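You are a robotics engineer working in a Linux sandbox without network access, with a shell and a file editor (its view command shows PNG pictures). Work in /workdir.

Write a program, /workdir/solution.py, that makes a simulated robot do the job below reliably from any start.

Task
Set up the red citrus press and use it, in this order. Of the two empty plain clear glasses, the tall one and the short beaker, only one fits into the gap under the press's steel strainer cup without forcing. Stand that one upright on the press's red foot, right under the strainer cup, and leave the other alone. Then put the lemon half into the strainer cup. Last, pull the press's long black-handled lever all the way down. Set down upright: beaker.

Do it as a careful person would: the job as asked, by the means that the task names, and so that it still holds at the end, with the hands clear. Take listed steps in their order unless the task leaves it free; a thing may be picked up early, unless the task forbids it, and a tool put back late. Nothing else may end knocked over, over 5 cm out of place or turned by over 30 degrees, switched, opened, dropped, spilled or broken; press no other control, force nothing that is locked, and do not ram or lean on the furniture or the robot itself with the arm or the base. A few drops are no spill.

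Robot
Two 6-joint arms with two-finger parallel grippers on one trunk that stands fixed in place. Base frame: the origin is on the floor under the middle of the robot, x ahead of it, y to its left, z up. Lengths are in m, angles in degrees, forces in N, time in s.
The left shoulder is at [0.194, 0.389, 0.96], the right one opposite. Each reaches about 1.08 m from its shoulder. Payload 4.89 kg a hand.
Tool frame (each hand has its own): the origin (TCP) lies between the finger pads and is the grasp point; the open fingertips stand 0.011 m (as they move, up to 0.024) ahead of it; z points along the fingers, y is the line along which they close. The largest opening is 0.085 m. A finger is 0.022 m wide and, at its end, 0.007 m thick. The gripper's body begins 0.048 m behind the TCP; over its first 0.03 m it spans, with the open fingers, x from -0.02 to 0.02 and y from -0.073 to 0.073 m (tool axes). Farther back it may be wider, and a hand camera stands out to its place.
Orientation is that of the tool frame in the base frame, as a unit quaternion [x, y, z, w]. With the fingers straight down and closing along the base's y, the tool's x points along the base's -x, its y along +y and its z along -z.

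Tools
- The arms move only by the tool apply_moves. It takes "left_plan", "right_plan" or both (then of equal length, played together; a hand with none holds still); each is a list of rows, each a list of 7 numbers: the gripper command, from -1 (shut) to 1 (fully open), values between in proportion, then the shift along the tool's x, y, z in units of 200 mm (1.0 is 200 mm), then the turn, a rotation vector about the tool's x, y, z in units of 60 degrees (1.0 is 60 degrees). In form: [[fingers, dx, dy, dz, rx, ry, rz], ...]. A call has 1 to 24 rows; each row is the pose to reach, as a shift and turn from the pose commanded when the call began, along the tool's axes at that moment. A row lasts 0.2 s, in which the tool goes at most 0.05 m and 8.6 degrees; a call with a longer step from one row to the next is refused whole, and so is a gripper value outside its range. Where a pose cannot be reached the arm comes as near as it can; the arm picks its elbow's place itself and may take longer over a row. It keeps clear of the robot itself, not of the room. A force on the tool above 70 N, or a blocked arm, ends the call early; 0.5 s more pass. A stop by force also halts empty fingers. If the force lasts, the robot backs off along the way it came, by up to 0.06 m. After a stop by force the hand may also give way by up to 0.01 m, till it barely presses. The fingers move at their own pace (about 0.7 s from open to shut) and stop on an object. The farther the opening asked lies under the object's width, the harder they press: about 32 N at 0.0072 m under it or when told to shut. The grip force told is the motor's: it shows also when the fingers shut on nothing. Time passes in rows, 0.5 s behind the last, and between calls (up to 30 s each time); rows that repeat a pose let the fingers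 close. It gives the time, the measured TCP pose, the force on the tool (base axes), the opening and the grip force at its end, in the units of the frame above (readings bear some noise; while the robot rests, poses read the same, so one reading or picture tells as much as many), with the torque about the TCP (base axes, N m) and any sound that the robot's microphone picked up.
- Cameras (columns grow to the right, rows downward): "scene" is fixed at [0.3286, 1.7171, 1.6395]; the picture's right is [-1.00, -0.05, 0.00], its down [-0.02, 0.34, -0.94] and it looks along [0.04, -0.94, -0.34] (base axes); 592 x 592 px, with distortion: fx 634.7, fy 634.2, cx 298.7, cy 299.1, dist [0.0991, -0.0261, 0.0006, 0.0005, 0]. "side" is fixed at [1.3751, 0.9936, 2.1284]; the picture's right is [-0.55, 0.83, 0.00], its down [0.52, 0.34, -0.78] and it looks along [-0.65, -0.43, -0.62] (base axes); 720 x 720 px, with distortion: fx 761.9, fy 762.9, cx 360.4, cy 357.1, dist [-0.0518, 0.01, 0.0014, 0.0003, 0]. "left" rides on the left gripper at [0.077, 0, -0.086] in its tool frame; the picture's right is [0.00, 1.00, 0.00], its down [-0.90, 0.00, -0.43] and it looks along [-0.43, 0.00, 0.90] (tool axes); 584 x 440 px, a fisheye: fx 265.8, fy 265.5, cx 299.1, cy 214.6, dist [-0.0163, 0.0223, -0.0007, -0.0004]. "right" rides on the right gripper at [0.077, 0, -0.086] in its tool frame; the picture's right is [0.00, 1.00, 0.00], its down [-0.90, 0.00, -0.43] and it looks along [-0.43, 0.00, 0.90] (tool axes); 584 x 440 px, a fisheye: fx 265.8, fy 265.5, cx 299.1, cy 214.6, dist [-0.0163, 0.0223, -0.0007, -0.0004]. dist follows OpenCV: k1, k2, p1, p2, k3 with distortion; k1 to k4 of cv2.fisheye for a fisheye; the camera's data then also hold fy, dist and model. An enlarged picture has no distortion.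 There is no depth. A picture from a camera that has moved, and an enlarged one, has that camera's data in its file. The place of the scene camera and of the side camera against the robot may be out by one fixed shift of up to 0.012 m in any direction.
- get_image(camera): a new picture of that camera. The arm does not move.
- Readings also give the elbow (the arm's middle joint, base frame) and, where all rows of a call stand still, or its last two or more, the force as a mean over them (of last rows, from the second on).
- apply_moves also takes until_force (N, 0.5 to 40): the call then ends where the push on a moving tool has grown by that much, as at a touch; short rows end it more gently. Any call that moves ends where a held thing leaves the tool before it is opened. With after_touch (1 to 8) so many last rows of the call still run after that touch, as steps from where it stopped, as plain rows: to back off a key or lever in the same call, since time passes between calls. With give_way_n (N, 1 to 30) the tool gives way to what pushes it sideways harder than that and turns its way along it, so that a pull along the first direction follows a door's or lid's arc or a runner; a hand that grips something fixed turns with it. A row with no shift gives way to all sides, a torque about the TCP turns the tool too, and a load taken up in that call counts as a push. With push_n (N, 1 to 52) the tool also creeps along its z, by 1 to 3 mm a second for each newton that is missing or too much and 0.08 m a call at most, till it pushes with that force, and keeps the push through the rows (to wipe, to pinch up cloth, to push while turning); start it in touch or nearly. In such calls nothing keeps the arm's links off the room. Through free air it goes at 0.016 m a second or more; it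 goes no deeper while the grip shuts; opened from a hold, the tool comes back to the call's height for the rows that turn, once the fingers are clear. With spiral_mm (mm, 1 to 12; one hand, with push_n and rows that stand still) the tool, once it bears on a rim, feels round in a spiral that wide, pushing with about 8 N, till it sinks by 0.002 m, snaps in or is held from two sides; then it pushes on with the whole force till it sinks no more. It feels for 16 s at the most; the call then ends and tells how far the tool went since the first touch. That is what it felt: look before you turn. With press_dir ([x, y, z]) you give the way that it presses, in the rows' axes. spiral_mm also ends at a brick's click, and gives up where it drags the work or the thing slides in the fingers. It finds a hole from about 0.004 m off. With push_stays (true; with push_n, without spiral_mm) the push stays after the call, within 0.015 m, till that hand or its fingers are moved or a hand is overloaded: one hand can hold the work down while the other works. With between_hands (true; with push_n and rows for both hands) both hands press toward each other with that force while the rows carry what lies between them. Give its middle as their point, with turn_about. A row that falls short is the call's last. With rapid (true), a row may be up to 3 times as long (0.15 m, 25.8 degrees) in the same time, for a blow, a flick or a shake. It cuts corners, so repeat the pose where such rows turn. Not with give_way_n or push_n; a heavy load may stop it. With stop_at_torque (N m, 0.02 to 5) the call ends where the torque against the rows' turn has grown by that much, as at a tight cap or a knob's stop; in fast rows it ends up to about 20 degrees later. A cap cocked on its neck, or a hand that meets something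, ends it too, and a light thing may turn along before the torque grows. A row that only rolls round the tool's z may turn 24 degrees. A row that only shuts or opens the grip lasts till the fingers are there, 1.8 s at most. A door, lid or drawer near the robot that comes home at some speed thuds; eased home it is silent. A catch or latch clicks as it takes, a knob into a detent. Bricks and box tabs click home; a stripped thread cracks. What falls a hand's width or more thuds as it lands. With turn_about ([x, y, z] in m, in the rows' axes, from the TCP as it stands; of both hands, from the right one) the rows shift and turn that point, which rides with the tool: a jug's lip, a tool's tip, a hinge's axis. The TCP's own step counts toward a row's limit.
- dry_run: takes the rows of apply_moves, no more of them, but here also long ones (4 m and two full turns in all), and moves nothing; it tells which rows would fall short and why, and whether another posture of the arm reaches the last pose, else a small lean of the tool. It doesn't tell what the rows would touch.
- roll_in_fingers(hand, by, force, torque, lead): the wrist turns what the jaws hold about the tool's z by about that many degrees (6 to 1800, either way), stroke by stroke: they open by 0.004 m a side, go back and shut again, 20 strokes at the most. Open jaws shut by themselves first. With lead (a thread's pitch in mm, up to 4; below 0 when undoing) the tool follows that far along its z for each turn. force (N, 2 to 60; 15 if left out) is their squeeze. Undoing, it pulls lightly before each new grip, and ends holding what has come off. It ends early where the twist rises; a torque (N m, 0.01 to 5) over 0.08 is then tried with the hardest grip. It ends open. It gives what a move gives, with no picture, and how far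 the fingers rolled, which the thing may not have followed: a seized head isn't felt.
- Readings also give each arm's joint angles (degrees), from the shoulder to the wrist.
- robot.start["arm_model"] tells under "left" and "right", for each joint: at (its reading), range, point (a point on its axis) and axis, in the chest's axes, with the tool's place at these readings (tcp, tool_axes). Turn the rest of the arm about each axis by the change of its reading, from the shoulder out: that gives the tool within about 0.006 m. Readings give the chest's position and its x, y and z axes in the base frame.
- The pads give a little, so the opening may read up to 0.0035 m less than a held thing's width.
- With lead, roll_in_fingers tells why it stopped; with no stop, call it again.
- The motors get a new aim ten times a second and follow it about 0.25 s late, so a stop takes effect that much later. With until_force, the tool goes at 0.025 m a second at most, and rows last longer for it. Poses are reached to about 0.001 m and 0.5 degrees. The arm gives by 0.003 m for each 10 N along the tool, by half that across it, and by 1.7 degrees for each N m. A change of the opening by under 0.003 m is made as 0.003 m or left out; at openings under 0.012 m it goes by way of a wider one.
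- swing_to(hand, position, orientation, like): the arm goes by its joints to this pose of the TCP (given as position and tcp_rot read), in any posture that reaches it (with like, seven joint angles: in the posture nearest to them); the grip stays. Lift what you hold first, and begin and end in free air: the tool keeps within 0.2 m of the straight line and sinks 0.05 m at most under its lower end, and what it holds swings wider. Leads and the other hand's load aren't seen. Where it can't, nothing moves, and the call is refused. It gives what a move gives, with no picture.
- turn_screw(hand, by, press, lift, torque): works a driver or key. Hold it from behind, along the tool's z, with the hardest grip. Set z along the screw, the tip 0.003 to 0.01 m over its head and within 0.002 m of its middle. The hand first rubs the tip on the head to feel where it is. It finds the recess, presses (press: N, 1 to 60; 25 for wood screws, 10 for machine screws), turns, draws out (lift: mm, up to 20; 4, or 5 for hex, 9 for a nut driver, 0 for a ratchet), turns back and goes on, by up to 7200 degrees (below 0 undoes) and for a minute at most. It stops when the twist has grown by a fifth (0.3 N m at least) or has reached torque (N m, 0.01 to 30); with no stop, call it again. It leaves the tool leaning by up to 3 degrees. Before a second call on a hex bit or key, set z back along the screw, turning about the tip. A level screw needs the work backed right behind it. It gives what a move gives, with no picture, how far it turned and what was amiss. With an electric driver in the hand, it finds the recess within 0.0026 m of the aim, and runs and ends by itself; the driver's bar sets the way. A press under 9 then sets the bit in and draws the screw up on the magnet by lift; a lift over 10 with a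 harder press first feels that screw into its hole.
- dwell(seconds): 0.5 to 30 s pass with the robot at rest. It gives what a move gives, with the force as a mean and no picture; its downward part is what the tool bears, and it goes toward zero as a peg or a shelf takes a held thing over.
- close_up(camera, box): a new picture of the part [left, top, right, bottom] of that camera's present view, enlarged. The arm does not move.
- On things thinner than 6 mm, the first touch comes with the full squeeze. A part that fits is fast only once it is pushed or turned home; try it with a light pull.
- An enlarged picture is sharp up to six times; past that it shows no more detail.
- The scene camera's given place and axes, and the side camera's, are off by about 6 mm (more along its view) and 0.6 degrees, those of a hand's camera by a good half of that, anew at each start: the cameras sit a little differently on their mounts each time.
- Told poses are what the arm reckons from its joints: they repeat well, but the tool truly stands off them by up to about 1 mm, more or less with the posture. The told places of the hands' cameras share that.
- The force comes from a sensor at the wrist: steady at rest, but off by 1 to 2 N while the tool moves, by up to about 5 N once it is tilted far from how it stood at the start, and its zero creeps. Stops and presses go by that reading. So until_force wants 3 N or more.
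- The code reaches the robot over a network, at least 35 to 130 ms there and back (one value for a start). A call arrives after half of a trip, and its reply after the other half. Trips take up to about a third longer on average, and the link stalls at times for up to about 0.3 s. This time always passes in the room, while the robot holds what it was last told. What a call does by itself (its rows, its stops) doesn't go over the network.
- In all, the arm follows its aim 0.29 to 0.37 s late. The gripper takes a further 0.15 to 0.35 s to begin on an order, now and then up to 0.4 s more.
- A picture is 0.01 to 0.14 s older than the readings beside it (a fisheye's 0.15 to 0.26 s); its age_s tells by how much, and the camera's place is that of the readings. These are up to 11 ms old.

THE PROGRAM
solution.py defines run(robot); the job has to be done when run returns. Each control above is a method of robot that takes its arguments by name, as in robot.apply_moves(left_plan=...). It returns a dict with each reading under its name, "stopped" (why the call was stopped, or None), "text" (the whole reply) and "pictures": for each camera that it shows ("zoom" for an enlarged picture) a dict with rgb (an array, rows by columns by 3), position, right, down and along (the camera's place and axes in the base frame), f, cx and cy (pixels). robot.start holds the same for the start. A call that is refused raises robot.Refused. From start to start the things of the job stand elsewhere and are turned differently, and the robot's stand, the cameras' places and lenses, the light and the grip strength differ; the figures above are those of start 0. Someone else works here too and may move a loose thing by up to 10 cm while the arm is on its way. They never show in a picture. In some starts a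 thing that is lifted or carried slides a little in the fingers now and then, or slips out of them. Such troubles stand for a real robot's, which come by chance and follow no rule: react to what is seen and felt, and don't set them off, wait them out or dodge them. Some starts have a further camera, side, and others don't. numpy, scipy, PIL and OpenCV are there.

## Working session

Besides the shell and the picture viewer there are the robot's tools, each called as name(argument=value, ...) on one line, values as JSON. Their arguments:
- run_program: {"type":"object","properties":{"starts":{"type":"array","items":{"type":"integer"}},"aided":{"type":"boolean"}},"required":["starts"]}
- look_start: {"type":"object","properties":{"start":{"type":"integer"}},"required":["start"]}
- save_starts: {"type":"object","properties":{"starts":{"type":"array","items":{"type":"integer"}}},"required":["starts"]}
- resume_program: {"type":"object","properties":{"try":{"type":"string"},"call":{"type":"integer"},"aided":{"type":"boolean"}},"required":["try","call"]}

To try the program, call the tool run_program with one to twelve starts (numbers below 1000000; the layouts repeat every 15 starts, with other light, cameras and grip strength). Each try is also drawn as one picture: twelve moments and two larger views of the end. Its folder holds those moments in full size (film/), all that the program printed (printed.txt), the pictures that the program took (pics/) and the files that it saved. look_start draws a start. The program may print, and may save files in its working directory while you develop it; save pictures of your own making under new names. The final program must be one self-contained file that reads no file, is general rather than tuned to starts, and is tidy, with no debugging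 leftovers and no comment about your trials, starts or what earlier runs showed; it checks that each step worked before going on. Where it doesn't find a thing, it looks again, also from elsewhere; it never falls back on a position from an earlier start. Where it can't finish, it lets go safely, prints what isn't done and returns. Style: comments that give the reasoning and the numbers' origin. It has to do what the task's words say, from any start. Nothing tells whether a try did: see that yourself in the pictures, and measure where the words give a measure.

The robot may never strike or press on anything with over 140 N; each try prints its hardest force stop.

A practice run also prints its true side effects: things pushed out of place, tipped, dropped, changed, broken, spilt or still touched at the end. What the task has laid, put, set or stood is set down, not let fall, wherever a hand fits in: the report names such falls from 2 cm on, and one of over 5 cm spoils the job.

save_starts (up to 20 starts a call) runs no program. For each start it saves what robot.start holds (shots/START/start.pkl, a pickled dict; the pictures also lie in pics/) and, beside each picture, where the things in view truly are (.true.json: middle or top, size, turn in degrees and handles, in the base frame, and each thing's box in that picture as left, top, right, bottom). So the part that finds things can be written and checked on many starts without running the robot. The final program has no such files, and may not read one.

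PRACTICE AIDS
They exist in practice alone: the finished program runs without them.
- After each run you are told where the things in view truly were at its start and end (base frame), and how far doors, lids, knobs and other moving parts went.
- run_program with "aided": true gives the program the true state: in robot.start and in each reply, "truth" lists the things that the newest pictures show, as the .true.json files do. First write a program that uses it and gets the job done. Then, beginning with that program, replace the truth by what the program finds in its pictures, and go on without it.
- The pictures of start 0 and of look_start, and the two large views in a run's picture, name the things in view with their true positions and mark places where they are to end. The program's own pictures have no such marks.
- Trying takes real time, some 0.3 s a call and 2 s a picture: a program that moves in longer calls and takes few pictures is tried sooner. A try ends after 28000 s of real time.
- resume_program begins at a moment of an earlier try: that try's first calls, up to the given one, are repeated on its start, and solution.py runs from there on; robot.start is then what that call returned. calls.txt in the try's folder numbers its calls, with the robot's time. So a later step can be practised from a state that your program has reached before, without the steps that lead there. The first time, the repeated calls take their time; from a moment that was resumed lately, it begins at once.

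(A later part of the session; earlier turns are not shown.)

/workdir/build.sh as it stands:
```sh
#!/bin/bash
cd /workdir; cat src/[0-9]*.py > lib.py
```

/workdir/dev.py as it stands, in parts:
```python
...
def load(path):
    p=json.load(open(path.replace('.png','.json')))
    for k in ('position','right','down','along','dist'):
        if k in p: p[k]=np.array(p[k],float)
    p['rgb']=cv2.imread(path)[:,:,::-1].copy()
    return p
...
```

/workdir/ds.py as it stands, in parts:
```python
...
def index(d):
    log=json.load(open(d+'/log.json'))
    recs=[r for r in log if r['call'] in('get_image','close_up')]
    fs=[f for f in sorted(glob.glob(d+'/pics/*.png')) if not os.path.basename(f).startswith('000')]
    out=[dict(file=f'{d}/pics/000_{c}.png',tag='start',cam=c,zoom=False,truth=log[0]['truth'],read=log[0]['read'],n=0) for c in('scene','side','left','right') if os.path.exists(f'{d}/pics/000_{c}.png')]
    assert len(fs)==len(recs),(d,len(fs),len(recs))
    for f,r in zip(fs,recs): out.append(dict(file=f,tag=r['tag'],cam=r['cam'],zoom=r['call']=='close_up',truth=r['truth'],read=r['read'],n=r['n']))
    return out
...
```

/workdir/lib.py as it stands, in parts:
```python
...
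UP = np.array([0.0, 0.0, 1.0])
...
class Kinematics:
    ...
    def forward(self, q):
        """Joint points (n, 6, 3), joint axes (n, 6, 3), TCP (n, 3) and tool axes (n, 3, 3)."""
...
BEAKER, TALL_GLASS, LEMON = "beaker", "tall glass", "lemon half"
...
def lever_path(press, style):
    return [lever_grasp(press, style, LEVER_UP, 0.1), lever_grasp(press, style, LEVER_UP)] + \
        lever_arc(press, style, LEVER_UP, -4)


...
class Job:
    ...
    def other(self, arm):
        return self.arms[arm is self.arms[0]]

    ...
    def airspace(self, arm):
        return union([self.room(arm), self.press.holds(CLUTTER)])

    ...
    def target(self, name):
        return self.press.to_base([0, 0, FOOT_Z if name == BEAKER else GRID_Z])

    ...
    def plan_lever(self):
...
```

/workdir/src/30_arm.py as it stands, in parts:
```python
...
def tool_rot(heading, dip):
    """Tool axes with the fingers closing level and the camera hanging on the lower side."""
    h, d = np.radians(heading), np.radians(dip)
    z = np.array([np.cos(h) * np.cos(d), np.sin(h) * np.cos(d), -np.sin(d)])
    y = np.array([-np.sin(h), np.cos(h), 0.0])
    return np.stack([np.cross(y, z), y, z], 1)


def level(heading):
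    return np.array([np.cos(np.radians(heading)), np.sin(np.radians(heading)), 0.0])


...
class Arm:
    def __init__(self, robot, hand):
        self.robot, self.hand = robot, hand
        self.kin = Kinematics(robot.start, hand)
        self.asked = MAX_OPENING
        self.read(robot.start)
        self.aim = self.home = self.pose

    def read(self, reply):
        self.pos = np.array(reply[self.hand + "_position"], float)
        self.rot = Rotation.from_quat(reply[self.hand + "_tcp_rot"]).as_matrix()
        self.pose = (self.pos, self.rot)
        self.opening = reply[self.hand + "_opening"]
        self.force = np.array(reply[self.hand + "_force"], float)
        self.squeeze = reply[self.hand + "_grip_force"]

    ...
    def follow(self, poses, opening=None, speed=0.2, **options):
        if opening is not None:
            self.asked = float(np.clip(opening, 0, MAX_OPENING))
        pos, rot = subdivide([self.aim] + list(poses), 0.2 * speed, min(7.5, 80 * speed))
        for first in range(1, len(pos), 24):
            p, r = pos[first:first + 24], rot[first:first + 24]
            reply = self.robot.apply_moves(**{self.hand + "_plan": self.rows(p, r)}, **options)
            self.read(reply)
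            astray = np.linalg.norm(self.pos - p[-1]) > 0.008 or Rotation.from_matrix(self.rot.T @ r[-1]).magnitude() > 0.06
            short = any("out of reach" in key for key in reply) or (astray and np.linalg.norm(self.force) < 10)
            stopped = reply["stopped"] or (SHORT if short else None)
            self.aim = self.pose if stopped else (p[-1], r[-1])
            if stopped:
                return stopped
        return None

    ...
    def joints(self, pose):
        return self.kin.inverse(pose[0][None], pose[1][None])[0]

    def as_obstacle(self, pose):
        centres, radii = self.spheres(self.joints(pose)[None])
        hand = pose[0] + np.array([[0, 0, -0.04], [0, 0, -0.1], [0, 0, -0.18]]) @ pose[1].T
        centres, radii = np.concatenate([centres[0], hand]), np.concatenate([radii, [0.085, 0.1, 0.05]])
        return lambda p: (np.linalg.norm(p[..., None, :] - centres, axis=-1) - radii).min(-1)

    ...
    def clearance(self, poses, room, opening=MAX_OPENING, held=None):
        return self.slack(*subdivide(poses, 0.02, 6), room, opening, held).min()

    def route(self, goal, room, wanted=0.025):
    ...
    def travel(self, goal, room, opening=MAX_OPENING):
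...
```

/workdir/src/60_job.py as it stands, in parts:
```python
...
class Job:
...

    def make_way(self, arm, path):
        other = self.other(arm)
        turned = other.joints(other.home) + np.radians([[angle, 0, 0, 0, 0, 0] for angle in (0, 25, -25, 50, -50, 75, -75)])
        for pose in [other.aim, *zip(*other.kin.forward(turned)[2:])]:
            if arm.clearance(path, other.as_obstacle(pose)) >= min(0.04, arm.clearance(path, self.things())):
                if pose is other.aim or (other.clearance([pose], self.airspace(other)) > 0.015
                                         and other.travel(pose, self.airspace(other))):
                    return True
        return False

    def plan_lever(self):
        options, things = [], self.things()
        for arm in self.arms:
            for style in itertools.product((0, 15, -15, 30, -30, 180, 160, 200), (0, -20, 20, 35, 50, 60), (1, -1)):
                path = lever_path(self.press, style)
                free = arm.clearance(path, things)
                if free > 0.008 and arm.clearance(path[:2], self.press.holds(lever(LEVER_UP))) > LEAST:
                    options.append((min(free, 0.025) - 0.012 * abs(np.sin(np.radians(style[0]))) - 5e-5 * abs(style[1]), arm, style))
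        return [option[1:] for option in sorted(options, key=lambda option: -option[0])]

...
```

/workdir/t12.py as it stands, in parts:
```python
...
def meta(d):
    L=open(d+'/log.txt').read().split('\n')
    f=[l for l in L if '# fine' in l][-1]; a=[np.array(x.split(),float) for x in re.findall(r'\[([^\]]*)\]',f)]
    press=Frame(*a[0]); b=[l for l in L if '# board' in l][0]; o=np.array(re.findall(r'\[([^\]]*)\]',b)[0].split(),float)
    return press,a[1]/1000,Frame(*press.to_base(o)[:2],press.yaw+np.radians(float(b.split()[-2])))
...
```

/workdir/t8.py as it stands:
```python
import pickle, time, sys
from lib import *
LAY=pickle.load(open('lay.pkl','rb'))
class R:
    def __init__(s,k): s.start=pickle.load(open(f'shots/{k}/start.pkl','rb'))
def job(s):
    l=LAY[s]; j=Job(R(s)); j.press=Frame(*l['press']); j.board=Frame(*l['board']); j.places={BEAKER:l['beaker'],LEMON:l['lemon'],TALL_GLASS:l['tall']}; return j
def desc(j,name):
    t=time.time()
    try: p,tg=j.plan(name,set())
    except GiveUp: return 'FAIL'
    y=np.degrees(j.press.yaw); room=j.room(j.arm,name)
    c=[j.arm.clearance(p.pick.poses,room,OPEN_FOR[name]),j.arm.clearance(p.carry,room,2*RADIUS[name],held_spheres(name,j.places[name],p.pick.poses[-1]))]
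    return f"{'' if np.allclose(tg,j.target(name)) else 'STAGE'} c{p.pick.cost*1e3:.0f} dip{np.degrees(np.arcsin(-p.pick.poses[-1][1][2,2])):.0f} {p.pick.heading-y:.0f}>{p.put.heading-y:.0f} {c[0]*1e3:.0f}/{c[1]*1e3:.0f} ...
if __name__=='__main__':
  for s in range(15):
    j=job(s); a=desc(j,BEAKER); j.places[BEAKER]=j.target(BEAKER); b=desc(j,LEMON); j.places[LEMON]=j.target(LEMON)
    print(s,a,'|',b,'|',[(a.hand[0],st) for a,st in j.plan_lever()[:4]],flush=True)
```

```bash
cd /workdir && cat > t14.py <<'E'
from t8 import *
import json,sys,re
from t12 import meta
d=sys.argv[1]; s=int(d.split('start')[-1])%15
j=job(s); j.places[BEAKER]=j.target(BEAKER); j.places[LEMON]=j.target(LEMON)
j.press,_,j.board=meta(d)
print([l for l in open(d+'/log.txt') if 'rim' in l or 'board' in l])
log=json.load(open(d+'/log.json')); 
for a in j.arms: a.read(log[0]['read']) if 0 else None
rd=log[-1]['read']
for a in j.arms: a.read(rd); a.aim=a.pose; print(a.hand,a.pos,rd[a.hand+'_joint angles'],a.home[0])
things=j.things()
for arm,style in j.plan_lever()[:2]:
    path=lever_path(j.press,style); other=j.other(arm)
    turned = other.joints(other.home) + np.radians([[angle, 0, 0, 0, 0, 0] for angle in (0, 25, -25, 50, -50, 75, -75)])
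    for pose in [other.aim, *zip(*other.kin.forward(turned)[2:])]:
        print(style,pose[0].round(2),round(arm.clearance(path, other.as_obstacle(pose)),3),round(arm.clearance(path,things),3),round(other.clearance([pose], j.airspace(other)),3), other.route(pose,j.airspace(other),0.012) is not None)
E
python3 t14.py runs/022_start37; head -5 runs/022_start37/log.txt; cat runs/022_start37/pics/000_left.json | head -c 400; python3 -c "
import json
r=json.load(open('runs/022_start37/log.json'))
print([x['read'] for x in r if x['read']][0])"
```

```text
['   # board [0.025  0.4193 0.    ] 3.183 0.897\n', '   # rim beaker [0.6147 0.1623 0.9   ] 0.0 other 0.0 single 0.589\n', '   # rim tall glass [0.6147 0.1623 0.9   ] -0.0 other -0.0 single 0.59\n', '   # board [0.0278 0.4221 0.    ] 3.183 0.9\n', '   # rim beaker [0.3657 0.5605 0.9   ] 0.583 other 0.283 single 0.689\n', '   # rim tall glass [0.4175 0.8375 0.9   ] 0.577 other 0.304 single 0.597\n', '   # board [0.025 0.425 0.   ] 3.183 0.846\n', '   # rim beaker [0.6147 0.1623 0.9   ] -0.0 other -0.0 single 0.673\n', '   # rim tall glass [0.6147 0.1623 0.9   ] -0.0 other -0.0 single 0.671\n', '   # board [0.0278 0.4165 0.    ] 3.183 0.9\n', '   # rim beaker [0.4334 0.515  0.9   ] 0.635 other 0.238 single 0.646\n', '   # rim tall glass [0.4175 0.8403 0.9   ] 0.518 other 0.228 single 0.522\n', '   # board [0.025  0.4193 0.    ] 3.183 0.891\n', '   # rim tall glass [0.6147 0.1623 0.9   ] -0.0 other -0.0 single 0.595\n', '   # board [0.0278 0.4221 0.    ] 3.183 0.896\n', '   # rim tall glass [0.4175 0.8375 0.9   ] 0.59 other 0.303 single 0.631\n']
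left [0.4623 0.4249 1.0992] [-38.7, -32.0, 0.0, 128.0, 111.0, 61.9, -60.0] [0.266  0.2825 1.5118]
right [ 0.5125 -0.282   1.2295] [0.5, -3.8, 0.0, 80.9, 77.1, 90.0, 0.5] [ 0.5128 -0.2821  1.2292]
(0, 0, 1) [0.46 0.42 1.1 ] -0.059 0.031 0.026 True
(0, 0, 1) [0.27 0.28 1.51] 0.031 0.031 0.021 True
(0, 0, 1) [0.19 0.21 1.51] 0.031 0.031 0.021 True
(0, 0, 1) [0.3  0.38 1.51] 0.008 0.031 0.021 True
(0, 0, 1) [0.09 0.17 1.51] 0.031 0.031 0.013 True
(0, 0, 1) [0.3  0.49 1.51] -0.052 0.031 0.021 True
(0, 0, 1) [-0.02  0.19  1.51] 0.031 0.031 0.019 True
(0, 0, 1) [0.25 0.58 1.51] -0.09 0.031 0.021 True
(0, -20, 1) [0.46 0.42 1.1 ] -0.073 0.049 0.026 True
(0, -20, 1) [0.27 0.28 1.51] 0.049 0.049 0.021 True
(0, -20, 1) [0.19 0.21 1.51] 0.049 0.049 0.021 True
(0, -20, 1) [0.3  0.38 1.51] 0.049 0.049 0.021 True
(0, -20, 1) [0.09 0.17 1.51] 0.049 0.049 0.013 True
(0, -20, 1) [0.3  0.49 1.51] 0.006 0.049 0.021 True
(0, -20, 1) [-0.02  0.19  1.51] 0.049 0.049 0.019 True
(0, -20, 1) [0.25 0.58 1.51] -0.006 0.049 0.021 True
   # coarse [0.5221 0.3969 0.6981] 0.862
5 3.3 measure_press/look/travel/follow l [0.3603, 0.5221, 1.3743] F [-0.5, 0.6, 0.0] o 0.0851 0.1   ('juice', 0.363, 0.561, 0.943, 0) ('lemon', 0.286, 0.803, 0.94, 0) 100.0
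   # medium [0.5295 0.3987 0.7679] 0.989
   # fine [0.5283 0.3974 0.7804] [ 0.0048 -0.9031  1.4033  6.4755 -1.024  -0.7024] 4 4 [0.3415 0.4528 1.1177]
9 7.7 measure_press/look/travel/follow l [0.4754, 0.3446, 1.156] F [-0.7, 0.3, -0.6] o 0.0851 0.0   ('juice', 0.363, 0.561, 0.943, 0) ('lemon', 0.286, 0.803, 0.94, 0) 100.0
{"position": [0.1749, 0.6451, 1.5979], "right": [-0.0004, 1.0, 0.0008], "down": [0.9014, 0.0001, 0.4329], "along": [0.4329, 0.0009, -0.9014], "f": 265.8, "cx": 299.1, "cy": 214.6, "fy": 265.5, "dist": [-0.0163, 0.0223, -0.0007, -0.0004], "model": "fisheye", "age_s": 0.23}{'clock': 3.3, 'left_position': [0.3603, 0.5221, 1.3743], 'left_tcp_rot': [-0.339, 0.938, 0.025, 0.07], 'left_force': [-0.5, 0.6, 0.0], 'left_torque': [-0.07, -0.07, -0.02], 'left_opening': 0.0851, 'left_grip_force': 0.1, 'left_joint angles': [-44.4, -21.5, 0.0, 73.1, 60.1, 89.3, -4.5], 'left_elbow': [-0.0471, 0.306, 1.3549], 'right_position': [0.5125, -0.282, 1.2295], 'right_tcp_rot': [0.0, 1.0, 0.0, 0.0], 'right_force': [-0.4, 0.1, -0.4], 'right_torque': [0.0, -0.07, 0.01], 'right_opening': 0.0851, 'right_grip_force': 0.1, 'right_joint angles': [0.5, -3.8, 0.0, 80.9, 77.1, 90.0, 0.5], 'right_elbow': [0.0319, -0.4131, 1.384]}
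```

save_starts(starts=[37,22,52,67,15,30,45,16,31,29,44,24])

```text
shots/37: start.pkl, pics/000_scene.true.json, pics/000_right.true.json, pics/000_left.true.json, pics/000_side.true.json
shots/22: start.pkl, pics/000_scene.true.json, pics/000_right.true.json, pics/000_left.true.json, pics/000_side.true.json
shots/52: start.pkl, pics/000_scene.true.json, pics/000_right.true.json, pics/000_left.true.json, pics/000_side.true.json
shots/67: start.pkl, pics/000_scene.true.json, pics/000_right.true.json, pics/000_left.true.json, pics/000_side.true.json
shots/15: start.pkl, pics/000_scene.true.json, pics/000_right.true.json, pics/000_left.true.json, pics/000_side.true.json
shots/30: start.pkl, pics/000_scene.true.json, pics/000_right.true.json, pics/000_left.true.json, pics/000_side.true.json
shots/45: start.pkl, pics/000_scene.true.json, pics/000_right.true.json, pics/000_left.true.json, pics/000_side.true.json
shots/16: start.pkl, pics/000_scene.true.json, pics/000_right.true.json, pics/000_left.true.json, pics/000_side.true.json
shots/31: start.pkl, pics/000_scene.true.json, pics/000_right.true.json, pics/000_left.true.json, pics/000_side.true.json
shots/29: start.pkl, pics/000_scene.true.json, pics/000_right.true.json, pics/000_left.true.json, pics/000_side.true.json
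shots/44: start.pkl, pics/000_scene.true.json, pics/000_right.true.json, pics/000_left.true.json, pics/000_side.true.json
shots/24: start.pkl, pics/000_scene.true.json, pics/000_right.true.json, pics/000_left.true.json, pics/000_side.true.json
```

```bash
cd /workdir && python3 - <<'E'
import pickle,glob
for d in sorted(glob.glob('shots/*'),key=lambda d:(int(d[6:])%15,int(d[6:]))):
    s=pickle.load(open(d+'/start.pkl','rb')); print(d[6:],int(d[6:])%15,s['left_joint angles'],s['right_joint angles'],s['chest position'],list(s['pictures']))
E
```

```text
0 0 [-77.0, 3.9, 0.0, 15.7, 19.5, 90.0, -77.0] [0.5, -3.8, 0.0, 80.9, 77.1, 90.0, 0.5] [0.0, -0.0001, 0.9599] ['scene', 'right', 'left', 'side']
15 0 [-3.5, -6.1, 0.0, 24.9, 18.7, 89.9, -3.6] [0.5, -3.8, 0.0, 80.9, 77.1, 90.0, 0.5] [-0.0, 0.0001, 0.9601] ['scene', 'right', 'left', 'side']
30 0 [-26.9, -6.2, 0.0, 24.9, 18.7, 90.0, -26.9] [0.5, -3.7, 0.0, 80.9, 77.1, 90.1, 0.5] [0.0001, -0.0, 0.9598] ['scene', 'right', 'left', 'side']
45 0 [-23.4, -4.7, 0.0, 23.9, 19.2, 90.0, -23.4] [0.5, -3.8, 0.0, 80.9, 77.2, 90.0, 0.5] [0.0001, -0.0, 0.9599] ['scene', 'right', 'left', 'side']
1 1 [0.5, -3.8, 0.0, 80.9, 77.1, 90.0, 0.5] [0.6, -3.9, 0.0, 80.9, 77.1, 90.0, 0.5] [-0.0001, 0.0002, 0.9599] ['scene', 'right', 'left', 'side']
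16 1 [0.5, -3.7, 0.0, 80.9, 77.1, 90.0, 0.4] [0.5, -3.8, 0.0, 80.9, 77.1, 90.0, 0.5] [0.0, -0.0001, 0.9601] ['scene', 'right', 'left', 'side']
31 1 [0.5, -3.8, 0.0, 80.9, 77.1, 90.0, 0.5] [0.5, -3.8, 0.0, 80.9, 77.1, 90.0, 0.4] [0.0002, 0.0001, 0.9598] ['scene', 'right', 'left', 'side']
2 2 [0.5, -3.9, 0.0, 81.0, 77.1, 90.0, 0.6] [0.5, -3.8, 0.0, 80.9, 77.1, 90.0, 0.5] [-0.0, -0.0002, 0.9601] ['scene', 'right', 'left', 'side']
3 3 [0.5, -3.9, 0.0, 81.0, 77.1, 90.0, 0.5] [0.5, -3.8, 0.0, 80.9, 77.1, 90.0, 0.5] [-0.0002, -0.0001, 0.9601] ['scene', 'right', 'left', 'side']
4 4 [0.5, -3.8, 0.0, 80.9, 77.1, 90.0, 0.5] [0.5, -3.8, 0.0, 80.9, 77.0, 89.9, 0.5] [0.0002, -0.0001, 0.9599] ['scene', 'right', 'left', 'side']
5 5 [0.5, -3.8, 0.0, 80.9, 77.1, 90.0, 0.5] [0.5, -3.9, 0.0, 80.9, 77.1, 90.0, 0.5] [-0.0001, 0.0001, 0.9601] ['scene', 'right', 'left', 'side']
6 6 [0.5, -3.8, 0.0, 80.9, 77.1, 90.0, 0.5] [0.5, -3.8, 0.0, 81.0, 77.1, 90.0, 0.5] [-0.0002, -0.0, 0.9599] ['scene', 'right', 'left', 'side']
7 7 [1.0, -3.1, 0.0, 22.7, 19.6, 90.0, 1.0] [0.5, -3.8, 0.0, 80.9, 77.1, 90.0, 0.5] [0.0, 0.0002, 0.96] ['scene', 'right', 'left', 'side']
22 7 [-79.6, 1.4, 0.0, 18.4, 19.8, 90.0, -79.5] [0.5, -3.8, 0.0, 80.9, 77.1, 90.0, 0.5] [-0.0001, -0.0001, 0.9599] ['scene', 'right', 'left', 'side']
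37 7 [-76.5, 4.6, 0.0, 14.8, 19.4, 90.0, -76.4] [0.5, -3.8, 0.0, 80.9, 77.1, 90.0, 0.5] [0.0001, 0.0001, 0.9598] ['scene', 'right', 'left', 'side']
52 7 [-78.0, 2.8, 0.0, 16.9, 19.7, 90.0, -78.0] [0.5, -3.8, 0.0, 80.9, 77.1, 90.0, 0.5] [-0.0001, 0.0001, 0.96] ['scene', 'right', 'left', 'side']
67 7 [-78.3, 2.6, 0.0, 17.3, 19.7, 90.0, -78.3] [0.5, -3.7, 0.0, 80.8, 76.9, 90.3, 0.7] [-0.0001, -0.0, 0.96] ['scene', 'right', 'left', 'side']
8 8 [0.4, -3.8, 0.0, 80.9, 77.2, 90.0, 0.5] [0.5, -3.9, 0.0, 80.9, 77.2, 90.1, 0.5] [0.0, 0.0, 0.96] ['scene', 'right', 'left', 'side']
9 9 [0.5, -3.8, 0.0, 80.9, 77.1, 90.0, 0.5] [0.6, -3.9, 0.0, 80.9, 77.1, 89.9, 0.7] [0.0001, 0.0001, 0.96] ['scene', 'right', 'left', 'side']
24 9 [0.5, -3.8, 0.0, 80.9, 77.1, 90.0, 0.5] [0.5, -3.8, 0.0, 80.9, 77.1, 90.0, 0.5] [0.0, -0.0, 0.96] ['scene', 'right', 'left', 'side']
10 10 [0.5, -3.8, 0.0, 80.9, 77.0, 90.0, 0.5] [0.5, -3.8, 0.0, 81.0, 77.1, 90.0, 0.5] [0.0001, 0.0001, 0.96] ['scene', 'right', 'left', 'side']
11 11 [0.3, -4.0, 0.0, 81.1, 77.3, 89.7, 0.5] [0.4, -3.8, 0.0, 80.9, 77.1, 90.0, 0.5] [-0.0002, 0.0002, 0.9601] ['scene', 'right', 'left', 'side']
12 12 [0.5, -3.8, 0.0, 80.9, 77.1, 90.0, 0.5] [0.4, -3.8, 0.0, 81.0, 77.1, 90.0, 0.5] [-0.0002, 0.0, 0.96] ['scene', 'right', 'left', 'side']
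13 13 [0.5, -3.8, 0.0, 80.9, 77.1, 90.0, 0.5] [0.5, -3.8, 0.0, 80.9, 77.1, 90.0, 0.5] [-0.0001, 0.0001, 0.9599] ['scene', 'right', 'left', 'side']
14 14 [0.5, -3.8, 0.0, 80.9, 77.1, 90.0, 0.5] [0.5, -3.8, 0.0, 81.0, 77.1, 90.0, 0.5] [0.0001, 0.0, 0.96] ['scene', 'right', 'left', 'side']
29 14 [0.5, -3.8, 0.0, 80.9, 77.2, 90.0, 0.5] [0.5, -3.8, 0.0, 80.9, 77.1, 90.0, 0.5] [0.0002, -0.0, 0.9602] ['scene', 'right', 'left', 'side']
44 14 [0.6, -3.7, 0.0, 80.9, 77.1, 90.0, 0.5] [0.5, -3.8, 0.0, 81.0, 77.1, 90.0, 0.5] [0.0, 0.0001, 0.96] ['scene', 'right', 'left', 'side']
```

```bash
cd /workdir && python3 - <<'E'
p='src/60_job.py'; s=open(p).read()
old=s[s.index("    def make_way"):s.index("    def plan_lever")]
new='''    def make_way(self, arm, path):
        other = self.other(arm)
        room, wanted = self.airspace(other), min(0.04, arm.clearance(path, self.things()))
        if arm.clearance(path, other.as_obstacle(other.pose)) >= wanted:
            return True
        shoulder = other.kin.point[0] * [1, 1, 0]
        berths = [(shoulder + 0.33 * level(heading) + z * UP, tool_rot(heading, 90))
                  for heading in range(-100, 101, 20) for z in (1.25, 1.42)]
        return any(other.clearance([pose], room) > 0.03 and arm.clearance(path, other.as_obstacle(pose)) >= wanted
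                   and other.travel(pose, room)
                   for pose in sorted(berths, key=lambda pose: np.linalg.norm(pose[0] - other.pos)))

'''
s=s.replace(old,new); open(p,'w').write(s)
p='src/30_arm.py'; s=open(p).read()
s=s.replace("self.aim = self.home = self.pose","self.aim = self.pose"); open(p,'w').write(s)
E
./build.sh
cat > t14.py <<'E'
from t8 import *
import json,sys,re
from t12 import meta
for d in sys.argv[1:]:
    s=int(d.split('start')[-1])%15
    j=job(s); j.places[BEAKER]=j.target(BEAKER); j.places[LEMON]=j.target(LEMON)
    log=json.load(open(d+'/log.json')); 
    rd=[r for r in log if not r['tag'].startswith('pull_lever')][-1]['read']
    for arm,style in j.plan_lever()[:3]:
        for a in j.arms:
            a.read(rd); a.aim=a.pose
            def follow(poses,opening=None,speed=0,a=a,**k): a.pose=a.aim=poses[-1]; a.pos,a.rot=a.pose
            a.follow=follow
        path=lever_path(j.press,style); t=time.time()
        ok=j.make_way(arm,path); print(s,arm.hand,style,ok,j.other(arm).pos.round(2),ok and arm.travel(path[0],j.airspace(arm)),round(time.time()-t,1))
E
python3 t14.py runs/022_start37 runs/021_start* runs/014_start0 runs/014_start12 runs/020_start14
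```

```text
7 right (0, 0, 1) False [0.46 0.42 1.1 ] False 0.2
7 right (0, -20, 1) True [0.23 0.13 1.42] True 0.3
7 right (15, 0, 1) False [0.46 0.42 1.1 ] False 0.2
1 right (0, 0, 1) True [0.31 0.21 1.25] True 0.1
1 right (0, -20, 1) True [0.31 0.21 1.25] True 0.3
1 right (15, 0, 1) True [0.31 0.21 1.25] True 0.1
10 right (0, -20, 1) True [0.31 0.21 1.25] True 0.4
10 right (15, -20, 1) True [0.31 0.21 1.25] True 0.2
10 right (15, 0, 1) True [0.31 0.21 1.25] True 0.1
11 right (0, -20, 1) True [0.31 0.21 1.25] True 0.6
11 right (15, -20, 1) True [0.31 0.21 1.25] True 0.2
11 right (30, 0, 1) True [0.22 0.13 1.25] True 0.1
2 left (-15, 0, 1) True [ 0.51 -0.28  1.23] True 0.1
2 right (15, -20, 1) True [0.37 0.31 1.25] True 0.2
2 right (30, 0, 1) True [0.23 0.13 1.25] True 0.1
3 left (-15, 0, 1) True [ 0.51 -0.28  1.23] True 0.1
3 right (15, -20, 1) True [0.37 0.31 1.25] True 0.2
3 right (30, 0, 1) True [0.22 0.13 1.25] True 0.1
4 left (0, -20, 1) True [ 0.37 -0.31  1.25] True 0.9
4 left (-15, 0, 1) True [ 0.51 -0.28  1.23] True 0.1
4 right (15, -20, 1) True [0.37 0.31 1.25] True 0.3
5 right (0, -20, 1) True [0.31 0.21 1.25] True 0.4
5 right (15, -20, 1) True [0.31 0.21 1.25] True 0.3
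5 right (15, 0, 1) True [0.31 0.21 1.25] True 0.1
6 right (0, -20, 1) True [0.31 0.21 1.25] True 0.6
6 right (15, -20, 1) True [0.31 0.21 1.25] True 0.2
6 right (30, 0, 1) True [0.22 0.13 1.25] True 0.1
7 right (0, 0, 1) False [0.46 0.42 1.1 ] False 0.2
7 right (0, -20, 1) True [0.23 0.13 1.42] True 0.4
7 right (15, 0, 1) False [0.46 0.42 1.1 ] False 0.2
8 right (0, -20, 1) True [0.31 0.21 1.25] True 0.4
8 right (15, -20, 1) True [0.31 0.21 1.25] True 0.4
8 right (15, 0, 1) True [0.37 0.31 1.25] True 0.1
9 right (0, 0, 1) True [0.31 0.21 1.25] True 0.1
9 right (0, -20, 1) True [0.31 0.21 1.25] True 0.3
9 right (15, 0, 1) True [0.31 0.21 1.25] True 0.1
0 left (-15, 60, 1) True [ 0.51 -0.28  1.23] True 0.1
0 left (-30, 60, 1) True [ 0.51 -0.28  1.23] True 0.0
0 left (15, 50, 1) True [ 0.51 -0.28  1.23] True 0.5
12 right (0, -20, 1) True [0.31 0.21 1.25] True 0.4
12 right (15, -20, 1) True [0.31 0.21 1.25] True 0.2
12 right (15, 0, 1) True [0.31 0.21 1.25] True 0.1
14 right (0, 0, 1) True [0.31 0.21 1.25] True 0.1
14 right (0, -20, 1) True [0.31 0.21 1.25] True 0.3
14 right (15, 0, 1) True [0.31 0.21 1.25] True 0.1
```

```bash
cd /workdir && python3 - <<'E'
p='src/60_job.py'; s=open(p).read()
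s=s.replace('''        berths = [(shoulder + 0.33 * level(heading) + z * UP, tool_rot(heading, 90))
                  for heading in range(-100, 101, 20) for z in (1.25, 1.42)]''','''        berths = [(shoulder + out * level(heading) + z * UP, tool_rot(heading, 90))
                  for heading in range(-120, 121, 20) for out, z in ((0.33, 1.25), (0.33, 1.4), (0.22, 1.47))]''').replace("other.clearance([pose], room) > 0.03 and","other.clearance([pose], room) > 0.025 and")
open(p,'w').write(s)
E
./build.sh; python3 t14.py runs/022_start37 runs/021_start[14]
```

```text
7 right (0, 0, 1) True [0.17 0.23 1.47] True 0.3
7 right (0, -20, 1) True [0.27 0.34 1.47] True 0.2
7 right (15, 0, 1) True [0.17 0.23 1.47] True 0.3
1 right (0, 0, 1) True [0.31 0.21 1.25] True 0.1
1 right (0, -20, 1) True [0.31 0.21 1.25] True 0.3
1 right (15, 0, 1) True [0.31 0.21 1.25] True 0.1
4 left (0, -20, 1) True [ 0.37 -0.31  1.25] True 0.8
4 left (-15, 0, 1) True [ 0.51 -0.28  1.23] True 0.1
4 right (15, -20, 1) True [0.37 0.31 1.25] True 0.3
```

run_program(starts=[52,15,17,18,19,21,23,24,25,26,27,28], aided=true)

```text
start 52: the program ran to its end; ended at 225 s after 166 calls; force stops 0; side effects: none; picture: runs/024_start52/film.png
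truly, at the start (base frame, m): juice beaker middle [0.363, 0.561, 0.943], turned 179.0 degrees; foot of the press top [0.523, 0.396, 0.912], turned 45.0 degrees; lemon half middle [0.286, 0.803, 0.94], turned 57.0 degrees; press's strainer top [0.523, 0.396, 1.075], turned 45.0 degrees; press lever middle [0.601, 0.318, 1.298], turned to 100.0 degrees (shut 100.0, open 0.0)
truly, at the end (base frame, m): juice beaker middle [0.523, 0.395, 0.955], turned 179.0 degrees; foot of the press top [0.523, 0.396, 0.912], turned 45.0 degrees; lemon half middle [0.524, 0.395, 1.092], turned 58.0 degrees; press's strainer top [0.523, 0.396, 1.075], turned 45.0 degrees; press lever middle [0.601, 0.318, 1.298], turned to 100.0 degrees (shut 100.0, open 0.0); syrup pump middle [0.648, 0.505, 1.094], slid to -0.0 (shut 0.0, open 0.013)
truly, parts that move: press lever turns from 100 (shut) to 0 (open) degrees: 100 at the start, -0 to 100 on the way, 100 at the end; syrup pump slides from 0 (shut) to 13 (open) mm: -0 at the start, -0 to -0 on the way, -0 at the end
Done.

start 15: the program ran to its end; ended at 175 s after 122 calls; force stops 0; side effects: none; picture: runs/024_start15/film.png
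truly, at the start (base frame, m): juice beaker middle [0.513, 0.641, 0.943], turned 67.0 degrees; foot of the press top [0.488, 0.502, 0.912], turned 45.0 degrees; lemon half middle [0.305, 0.84, 0.94], turned 22.0 degrees; press's strainer top [0.488, 0.502, 1.075], turned 45.0 degrees; press lever middle [0.566, 0.424, 1.298], turned to 100.0 degrees (shut 100.0, open 0.0)
truly, at the end (base frame, m): juice beaker middle [0.489, 0.501, 0.955], turned 64.0 degrees; foot of the press top [0.488, 0.502, 0.912], turned 45.0 degrees; lemon half middle [0.488, 0.503, 1.092], turned 22.0 degrees; press's strainer top [0.488, 0.502, 1.075], turned 45.0 degrees; press lever middle [0.566, 0.424, 1.298], turned to 100.0 degrees (shut 100.0, open 0.0)
truly, parts that move: press lever turns from 100 (shut) to 0 (open) degrees: 100 at the start, -0 to 100 on the way, 100 at the end; syrup pump slides from 0 (shut) to 13 (open) mm: -0 at the start, -0 to -0 on the way, -0 at the end
Done.

start 17: the program ran to its end; ended at 177 s after 126 calls; force stops 0; side effects: none; picture: runs/024_start17/film.png
truly, at the start (base frame, m): juice beaker middle [0.829, 0.139, 0.943], turned 98.0 degrees; foot of the press top [0.65, 0.01, 0.912], turned 0.0 degrees; lemon half middle [0.75, 0.398, 0.94], turned -31.0 degrees; press's strainer top [0.65, 0.01, 1.075], turned 0.0 degrees; press lever middle [0.65, -0.101, 1.298], turned to 100.0 degrees (shut 100.0, open 0.0); wooden board middle [0.75, 0.398, 0.911], turned 3.0 degrees; syrup pump middle [0.815, -0.001, 1.094], slid to -0.0 (shut 0.0, open 0.013)
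truly, at the end (base frame, m): juice beaker middle [0.65, 0.009, 0.955], turned 95.0 degrees; foot of the press top [0.65, 0.01, 0.912], turned 0.0 degrees; lemon half middle [0.652, 0.012, 1.092], turned -31.0 degrees; press's strainer top [0.65, 0.01, 1.075], turned 0.0 degrees; press lever middle [0.65, -0.101, 1.298], turned to 100.0 degrees (shut 100.0, open 0.0); syrup pump middle [0.815, -0.001, 1.094], slid to -0.0 (shut 0.0, open 0.013)
truly, parts that move: press lever turns from 100 (shut) to 0 (open) degrees: 100 at the start, 0 to 100 on the way, 100 at the end; syrup pump slides from 0 (shut) to 13 (open) mm: -0 at the start, -0 to -0 on the way, -0 at the end
Done.

start 18: the program ran to its end; ended at 181 s after 125 calls; force stops 0; side effects: none; picture: runs/024_start18/film.png
truly, at the start (base frame, m): juice beaker middle [0.748, 0.181, 0.943], turned -13.0 degrees; foot of the press top [0.65, 0.01, 0.912], turned 0.0 degrees; lemon half middle [0.88, 0.448, 0.94], turned 108.0 degrees; press's strainer top [0.65, 0.01, 1.075], turned 0.0 degrees; press lever middle [0.65, -0.101, 1.298], turned to 100.0 degrees (shut 100.0, open 0.0); syrup pump middle [0.815, -0.001, 1.094], slid to -0.0 (shut 0.0, open 0.013)
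truly, at the end (base frame, m): juice beaker middle [0.649, 0.009, 0.955], turned -13.0 degrees; foot of the press top [0.65, 0.01, 0.912], turned 0.0 degrees; lemon half middle [0.65, 0.01, 1.093], turned 108.0 degrees; press's strainer top [0.65, 0.01, 1.075], turned 0.0 degrees; press lever middle [0.65, -0.101, 1.298], turned to 100.0 degrees (shut 100.0, open 0.0); syrup pump middle [0.815, -0.001, 1.094], slid to -0.0 (shut 0.0, open 0.013)
truly, parts that move: press lever turns from 100 (shut) to 0 (open) degrees: 100 at the start, -0 to 100 on the way, 100 at the end; syrup pump slides from 0 (shut) to 13 (open) mm: -0 at the start, -0 to -0 on the way, -0 at the end; second bar drawer unit drawer slides from 0 (shut) to 475 (open) mm: 0 at the start, 0 to 0 on the way, 0 at the end
Done.

start 19: the program ran to its end; ended at 232 s after 174 calls; force stops 0; side effects: none; picture: runs/024_start19/film.png
truly, at the start (base frame, m): juice beaker middle [0.853, 0.213, 0.943], turned -144.0 degrees; foot of the press top [0.7, 0.01, 0.912], turned 0.0 degrees; lemon half middle [0.821, 0.374, 0.94], turned 14.0 degrees; press's strainer top [0.7, 0.01, 1.075], turned 0.0 degrees; press lever middle [0.7, -0.101, 1.298], turned to 100.0 degrees (shut 100.0, open 0.0)
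truly, at the end (base frame, m): juice beaker middle [0.7, 0.01, 0.955], turned -144.0 degrees; foot of the press top [0.7, 0.01, 0.912], turned 0.0 degrees; lemon half middle [0.701, 0.012, 1.093], turned 13.0 degrees; press's strainer top [0.7, 0.01, 1.075], turned 0.0 degrees; press lever middle [0.7, -0.101, 1.298], turned to 100.0 degrees (shut 100.0, open 0.0); syrup pump middle [0.865, -0.001, 1.094], slid to -0.0 (shut 0.0, open 0.013)
truly, parts that move: press lever turns from 100 (shut) to 0 (open) degrees: 100 at the start, -0 to 100 on the way, 100 at the end; syrup pump slides from 0 (shut) to 13 (open) mm: -0 at the start, -0 to -0 on the way, -0 at the end; second bar drawer unit drawer slides from 0 (shut) to 475 (open) mm: 0 at the start, 0 to 0 on the way, 0 at the end
Done.

start 21: the program ran to its end; ended at 180 s after 136 calls; force stops 0; side effects: none; picture: runs/024_start21/film.png
truly, at the start (base frame, m): juice beaker middle [0.751, 0.088, 0.943], turned 46.0 degrees; foot of the press top [0.65, -0.04, 0.912], turned 0.0 degrees; lemon half middle [0.815, 0.242, 0.94], turned 67.0 degrees; press's strainer top [0.65, -0.04, 1.075], turned 0.0 degrees; press lever middle [0.65, -0.151, 1.298], turned to 100.0 degrees (shut 100.0, open 0.0); wooden board middle [0.75, 0.284, 0.911], turned 3.0 degrees; syrup pump middle [0.815, -0.051, 1.094], slid to -0.0 (shut 0.0, open 0.013)
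truly, at the end (base frame, m): juice beaker middle [0.65, -0.041, 0.955], turned 45.0 degrees; foot of the press top [0.65, -0.04, 0.912], turned 0.0 degrees; lemon half middle [0.651, -0.039, 1.092], turned 67.0 degrees; press's strainer top [0.65, -0.04, 1.075], turned 0.0 degrees; press lever middle [0.65, -0.151, 1.298], turned to 100.0 degrees (shut 100.0, open 0.0); syrup pump middle [0.815, -0.051, 1.094], slid to -0.0 (shut 0.0, open 0.013)
truly, parts that move: press lever turns from 100 (shut) to 0 (open) degrees: 100 at the start, -0 to 100 on the way, 100 at the end; syrup pump slides from 0 (shut) to 13 (open) mm: -0 at the start, -0 to -0 on the way, -0 at the end
Done.

start 23: the program ran to its end; ended at 194 s after 146 calls; force stops 0; side effects: none; picture: runs/024_start23/film.png
truly, at the start (base frame, m): juice beaker middle [0.777, 0.04, 0.943], turned 10.0 degrees; foot of the press top [0.65, -0.09, 0.912], turned 0.0 degrees; lemon half middle [0.82, 0.355, 0.94], turned 73.0 degrees; press's strainer top [0.65, -0.09, 1.075], turned 0.0 degrees; press lever middle [0.65, -0.201, 1.298], turned to 100.0 degrees (shut 100.0, open 0.0); syrup pump middle [0.815, -0.101, 1.094], slid to -0.0 (shut 0.0, open 0.013); wooden board middle [0.75, 0.389, 0.911], turned 3.0 degrees; sugar syrup bottle middle [0.815, -0.12, 0.981], turned 180.0 degrees
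truly, at the end (base frame, m): juice beaker middle [0.65, -0.091, 0.955], turned 10.0 degrees; foot of the press top [0.65, -0.09, 0.912], turned 0.0 degrees; lemon half middle [0.65, -0.088, 1.092], turned 73.0 degrees; press's strainer top [0.65, -0.09, 1.075], turned 0.0 degrees; press lever middle [0.65, -0.201, 1.298], turned to 100.0 degrees (shut 100.0, open 0.0); syrup pump middle [0.815, -0.101, 1.094], slid to -0.0 (shut 0.0, open 0.013)
truly, parts that move: press lever turns from 100 (shut) to 0 (open) degrees: 100 at the start, -0 to 100 on the way, 100 at the end; syrup pump slides from 0 (shut) to 13 (open) mm: -0 at the start, -0 to -0 on the way, -0 at the end; top bar drawer unit drawer slides from 0 (shut) to 475 (open) mm: 0 at the start, 0 to 0 on the way, 0 at the end; second bar drawer unit drawer slides from 0 (shut) to 475 (open) mm: 0 at the start, 0 to 0 on the way, 0 at the end
Done.

start 24: the program ran to its end; ended at 418 s after 236 calls; force stops 0; side effects: none; picture: runs/024_start24/film.png
truly, at the start (base frame, m): juice beaker middle [0.809, 0.105, 0.943], turned -110.0 degrees; foot of the press top [0.7, -0.09, 0.912], turned 0.0 degrees; lemon half middle [1.031, 0.326, 0.94], turned -18.0 degrees; press's strainer top [0.7, -0.09, 1.075], turned 0.0 degrees; press lever middle [0.7, -0.201, 1.298], turned to 100.0 degrees (shut 100.0, open 0.0); syrup pump middle [0.865, -0.101, 1.094], slid to -0.0 (shut 0.0, open 0.013)
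truly, at the end (base frame, m): juice beaker middle [0.7, -0.091, 0.955], turned -110.0 degrees; foot of the press top [0.7, -0.09, 0.912], turned 0.0 degrees; lemon half middle [0.695, -0.088, 1.092], turned -14.0 degrees; press's strainer top [0.7, -0.09, 1.075], turned 0.0 degrees; press lever middle [0.7, -0.201, 1.298], turned to 100.0 degrees (shut 100.0, open 0.0); syrup pump middle [0.865, -0.101, 1.094], slid to -0.0 (shut 0.0, open 0.013)
truly, parts that move: press lever turns from 100 (shut) to 0 (open) degrees: 100 at the start, -0 to 100 on the way, 100 at the end; syrup pump slides from 0 (shut) to 13 (open) mm: -0 at the start, -0 to -0 on the way, -0 at the end; top bar drawer unit drawer slides from 0 (shut) to 475 (open) mm: 0 at the start, 0 to 0 on the way, 0 at the end; second bar drawer unit drawer slides from 0 (shut) to 475 (open) mm: 0 at the start, 0 to 0 on the way, 0 at the end
Not done: pull the lever down (the lever could not be pulled all the way down).

start 25: the program ran to its end; ended at 180 s after 128 calls; force stops 0; side effects: none; picture: runs/024_start25/film.png
truly, at the start (base frame, m): juice beaker middle [0.842, 0.185, 0.943], turned -130.0 degrees; foot of the press top [0.7, -0.04, 0.912], turned 0.0 degrees; lemon half middle [0.793, 0.375, 0.94], turned 145.0 degrees; press's strainer top [0.7, -0.04, 1.075], turned 0.0 degrees; press lever middle [0.7, -0.151, 1.298], turned to 100.0 degrees (shut 100.0, open 0.0); syrup pump middle [0.865, -0.051, 1.094], slid to -0.0 (shut 0.0, open 0.013)
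truly, at the end (base frame, m): juice beaker middle [0.701, -0.041, 0.955], turned -132.0 degrees; foot of the press top [0.7, -0.04, 0.912], turned 0.0 degrees; lemon half middle [0.699, -0.041, 1.092], turned 144.0 degrees; press's strainer top [0.7, -0.04, 1.075], turned 0.0 degrees; press lever middle [0.7, -0.151, 1.298], turned to 100.0 degrees (shut 100.0, open 0.0); syrup pump middle [0.865, -0.051, 1.094], slid to -0.0 (shut 0.0, open 0.013)
truly, parts that move: press lever turns from 100 (shut) to 0 (open) degrees: 100 at the start, -0 to 100 on the way, 100 at the end; syrup pump slides from 0 (shut) to 13 (open) mm: -0 at the start, -0 to -0 on the way, -0 at the end
Done.

start 26: the program ran to its end; ended at 185 s after 138 calls; force stops 0; side effects: none; picture: runs/024_start26/film.png
truly, at the start (base frame, m): juice beaker middle [0.866, 0.16, 0.943], turned -160.0 degrees; foot of the press top [0.65, -0.04, 0.912], turned 0.0 degrees; lemon half middle [0.835, 0.367, 0.94], turned 166.0 degrees; press's strainer top [0.65, -0.04, 1.075], turned 0.0 degrees; press lever middle [0.65, -0.151, 1.298], turned to 100.0 degrees (shut 100.0, open 0.0); wooden board middle [0.75, 0.343, 0.911], turned 3.0 degrees; syrup pump middle [0.815, -0.051, 1.094], slid to -0.0 (shut 0.0, open 0.013)
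truly, at the end (base frame, m): juice beaker middle [0.649, -0.04, 0.955], turned -165.0 degrees; foot of the press top [0.65, -0.04, 0.912], turned 0.0 degrees; lemon half middle [0.651, -0.04, 1.093], turned 168.0 degrees; press's strainer top [0.65, -0.04, 1.075], turned 0.0 degrees; press lever middle [0.65, -0.151, 1.298], turned to 100.0 degrees (shut 100.0, open 0.0); syrup pump middle [0.815, -0.051, 1.094], slid to -0.0 (shut 0.0, open 0.013)
truly, parts that move: press lever turns from 100 (shut) to 0 (open) degrees: 100 at the start, -0 to 100 on the way, 100 at the end; syrup pump slides from 0 (shut) to 13 (open) mm: -0 at the start, -0 to -0 on the way, -0 at the end; top bar drawer unit drawer slides from 0 (shut) to 475 (open) mm: 0 at the start, 0 to 0 on the way, 0 at the end; second bar drawer unit drawer slides from 0 (shut) to 475 (open) mm: 0 at the start, 0 to 0 on the way, 0 at the end
Done.

start 27: the program ran to its end; ended at 178 s after 129 calls; force stops 0; side effects: none; picture: runs/024_start27/film.png
truly, at the start (base frame, m): juice beaker middle [0.699, 0.211, 0.943], turned 93.0 degrees; foot of the press top [0.7, -0.04, 0.912], turned 0.0 degrees; lemon half middle [0.752, 0.332, 0.94], turned 164.0 degrees; press's strainer top [0.7, -0.04, 1.075], turned 0.0 degrees; press lever middle [0.7, -0.151, 1.298], turned to 100.0 degrees (shut 100.0, open 0.0); wooden board middle [0.688, 0.385, 0.911], turned 3.0 degrees; syrup pump middle [0.865, -0.051, 1.094], slid to -0.0 (shut 0.0, open 0.013)
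truly, at the end (base frame, m): juice beaker middle [0.701, -0.04, 0.955], turned 93.0 degrees; foot of the press top [0.7, -0.04, 0.912], turned 0.0 degrees; lemon half middle [0.701, -0.039, 1.093], turned 164.0 degrees; press's strainer top [0.7, -0.04, 1.075], turned 0.0 degrees; press lever middle [0.7, -0.151, 1.298], turned to 100.0 degrees (shut 100.0, open 0.0); syrup pump middle [0.865, -0.051, 1.094], slid to -0.0 (shut 0.0, open 0.013)
truly, parts that move: press lever turns from 100 (shut) to 0 (open) degrees: 100 at the start, 0 to 100 on the way, 100 at the end; syrup pump slides from 0 (shut) to 13 (open) mm: -0 at the start, -0 to -0 on the way, -0 at the end
Done.

start 28: the program ran to its end; ended at 185 s after 128 calls; force stops 0; side effects: none; picture: runs/024_start28/film.png
truly, at the start (base frame, m): juice beaker middle [0.684, 0.145, 0.943], turned -104.0 degrees; foot of the press top [0.7, -0.04, 0.912], turned 0.0 degrees; lemon half middle [0.764, 0.32, 0.94], turned 42.0 degrees; press's strainer top [0.7, -0.04, 1.075], turned 0.0 degrees; press lever middle [0.7, -0.151, 1.298], turned to 100.0 degrees (shut 100.0, open 0.0); wooden board middle [0.8, 0.329, 0.911], turned 3.0 degrees; syrup pump middle [0.865, -0.051, 1.094], slid to -0.0 (shut 0.0, open 0.013)
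truly, at the end (base frame, m): juice beaker middle [0.7, -0.041, 0.955], turned -105.0 degrees; foot of the press top [0.7, -0.04, 0.912], turned 0.0 degrees; lemon half middle [0.7, -0.039, 1.092], turned 42.0 degrees; press's strainer top [0.7, -0.04, 1.075], turned 0.0 degrees; press lever middle [0.7, -0.151, 1.298], turned to 100.0 degrees (shut 100.0, open 0.0); syrup pump middle [0.865, -0.051, 1.094], slid to -0.0 (shut 0.0, open 0.013)
truly, parts that move: press lever turns from 100 (shut) to 0 (open) degrees: 100 at the start, -0 to 100 on the way, 100 at the end; syrup pump slides from 0 (shut) to 13 (open) mm: -0 at the start, -0 to -0 on the way, -0 at the end
Done.
```

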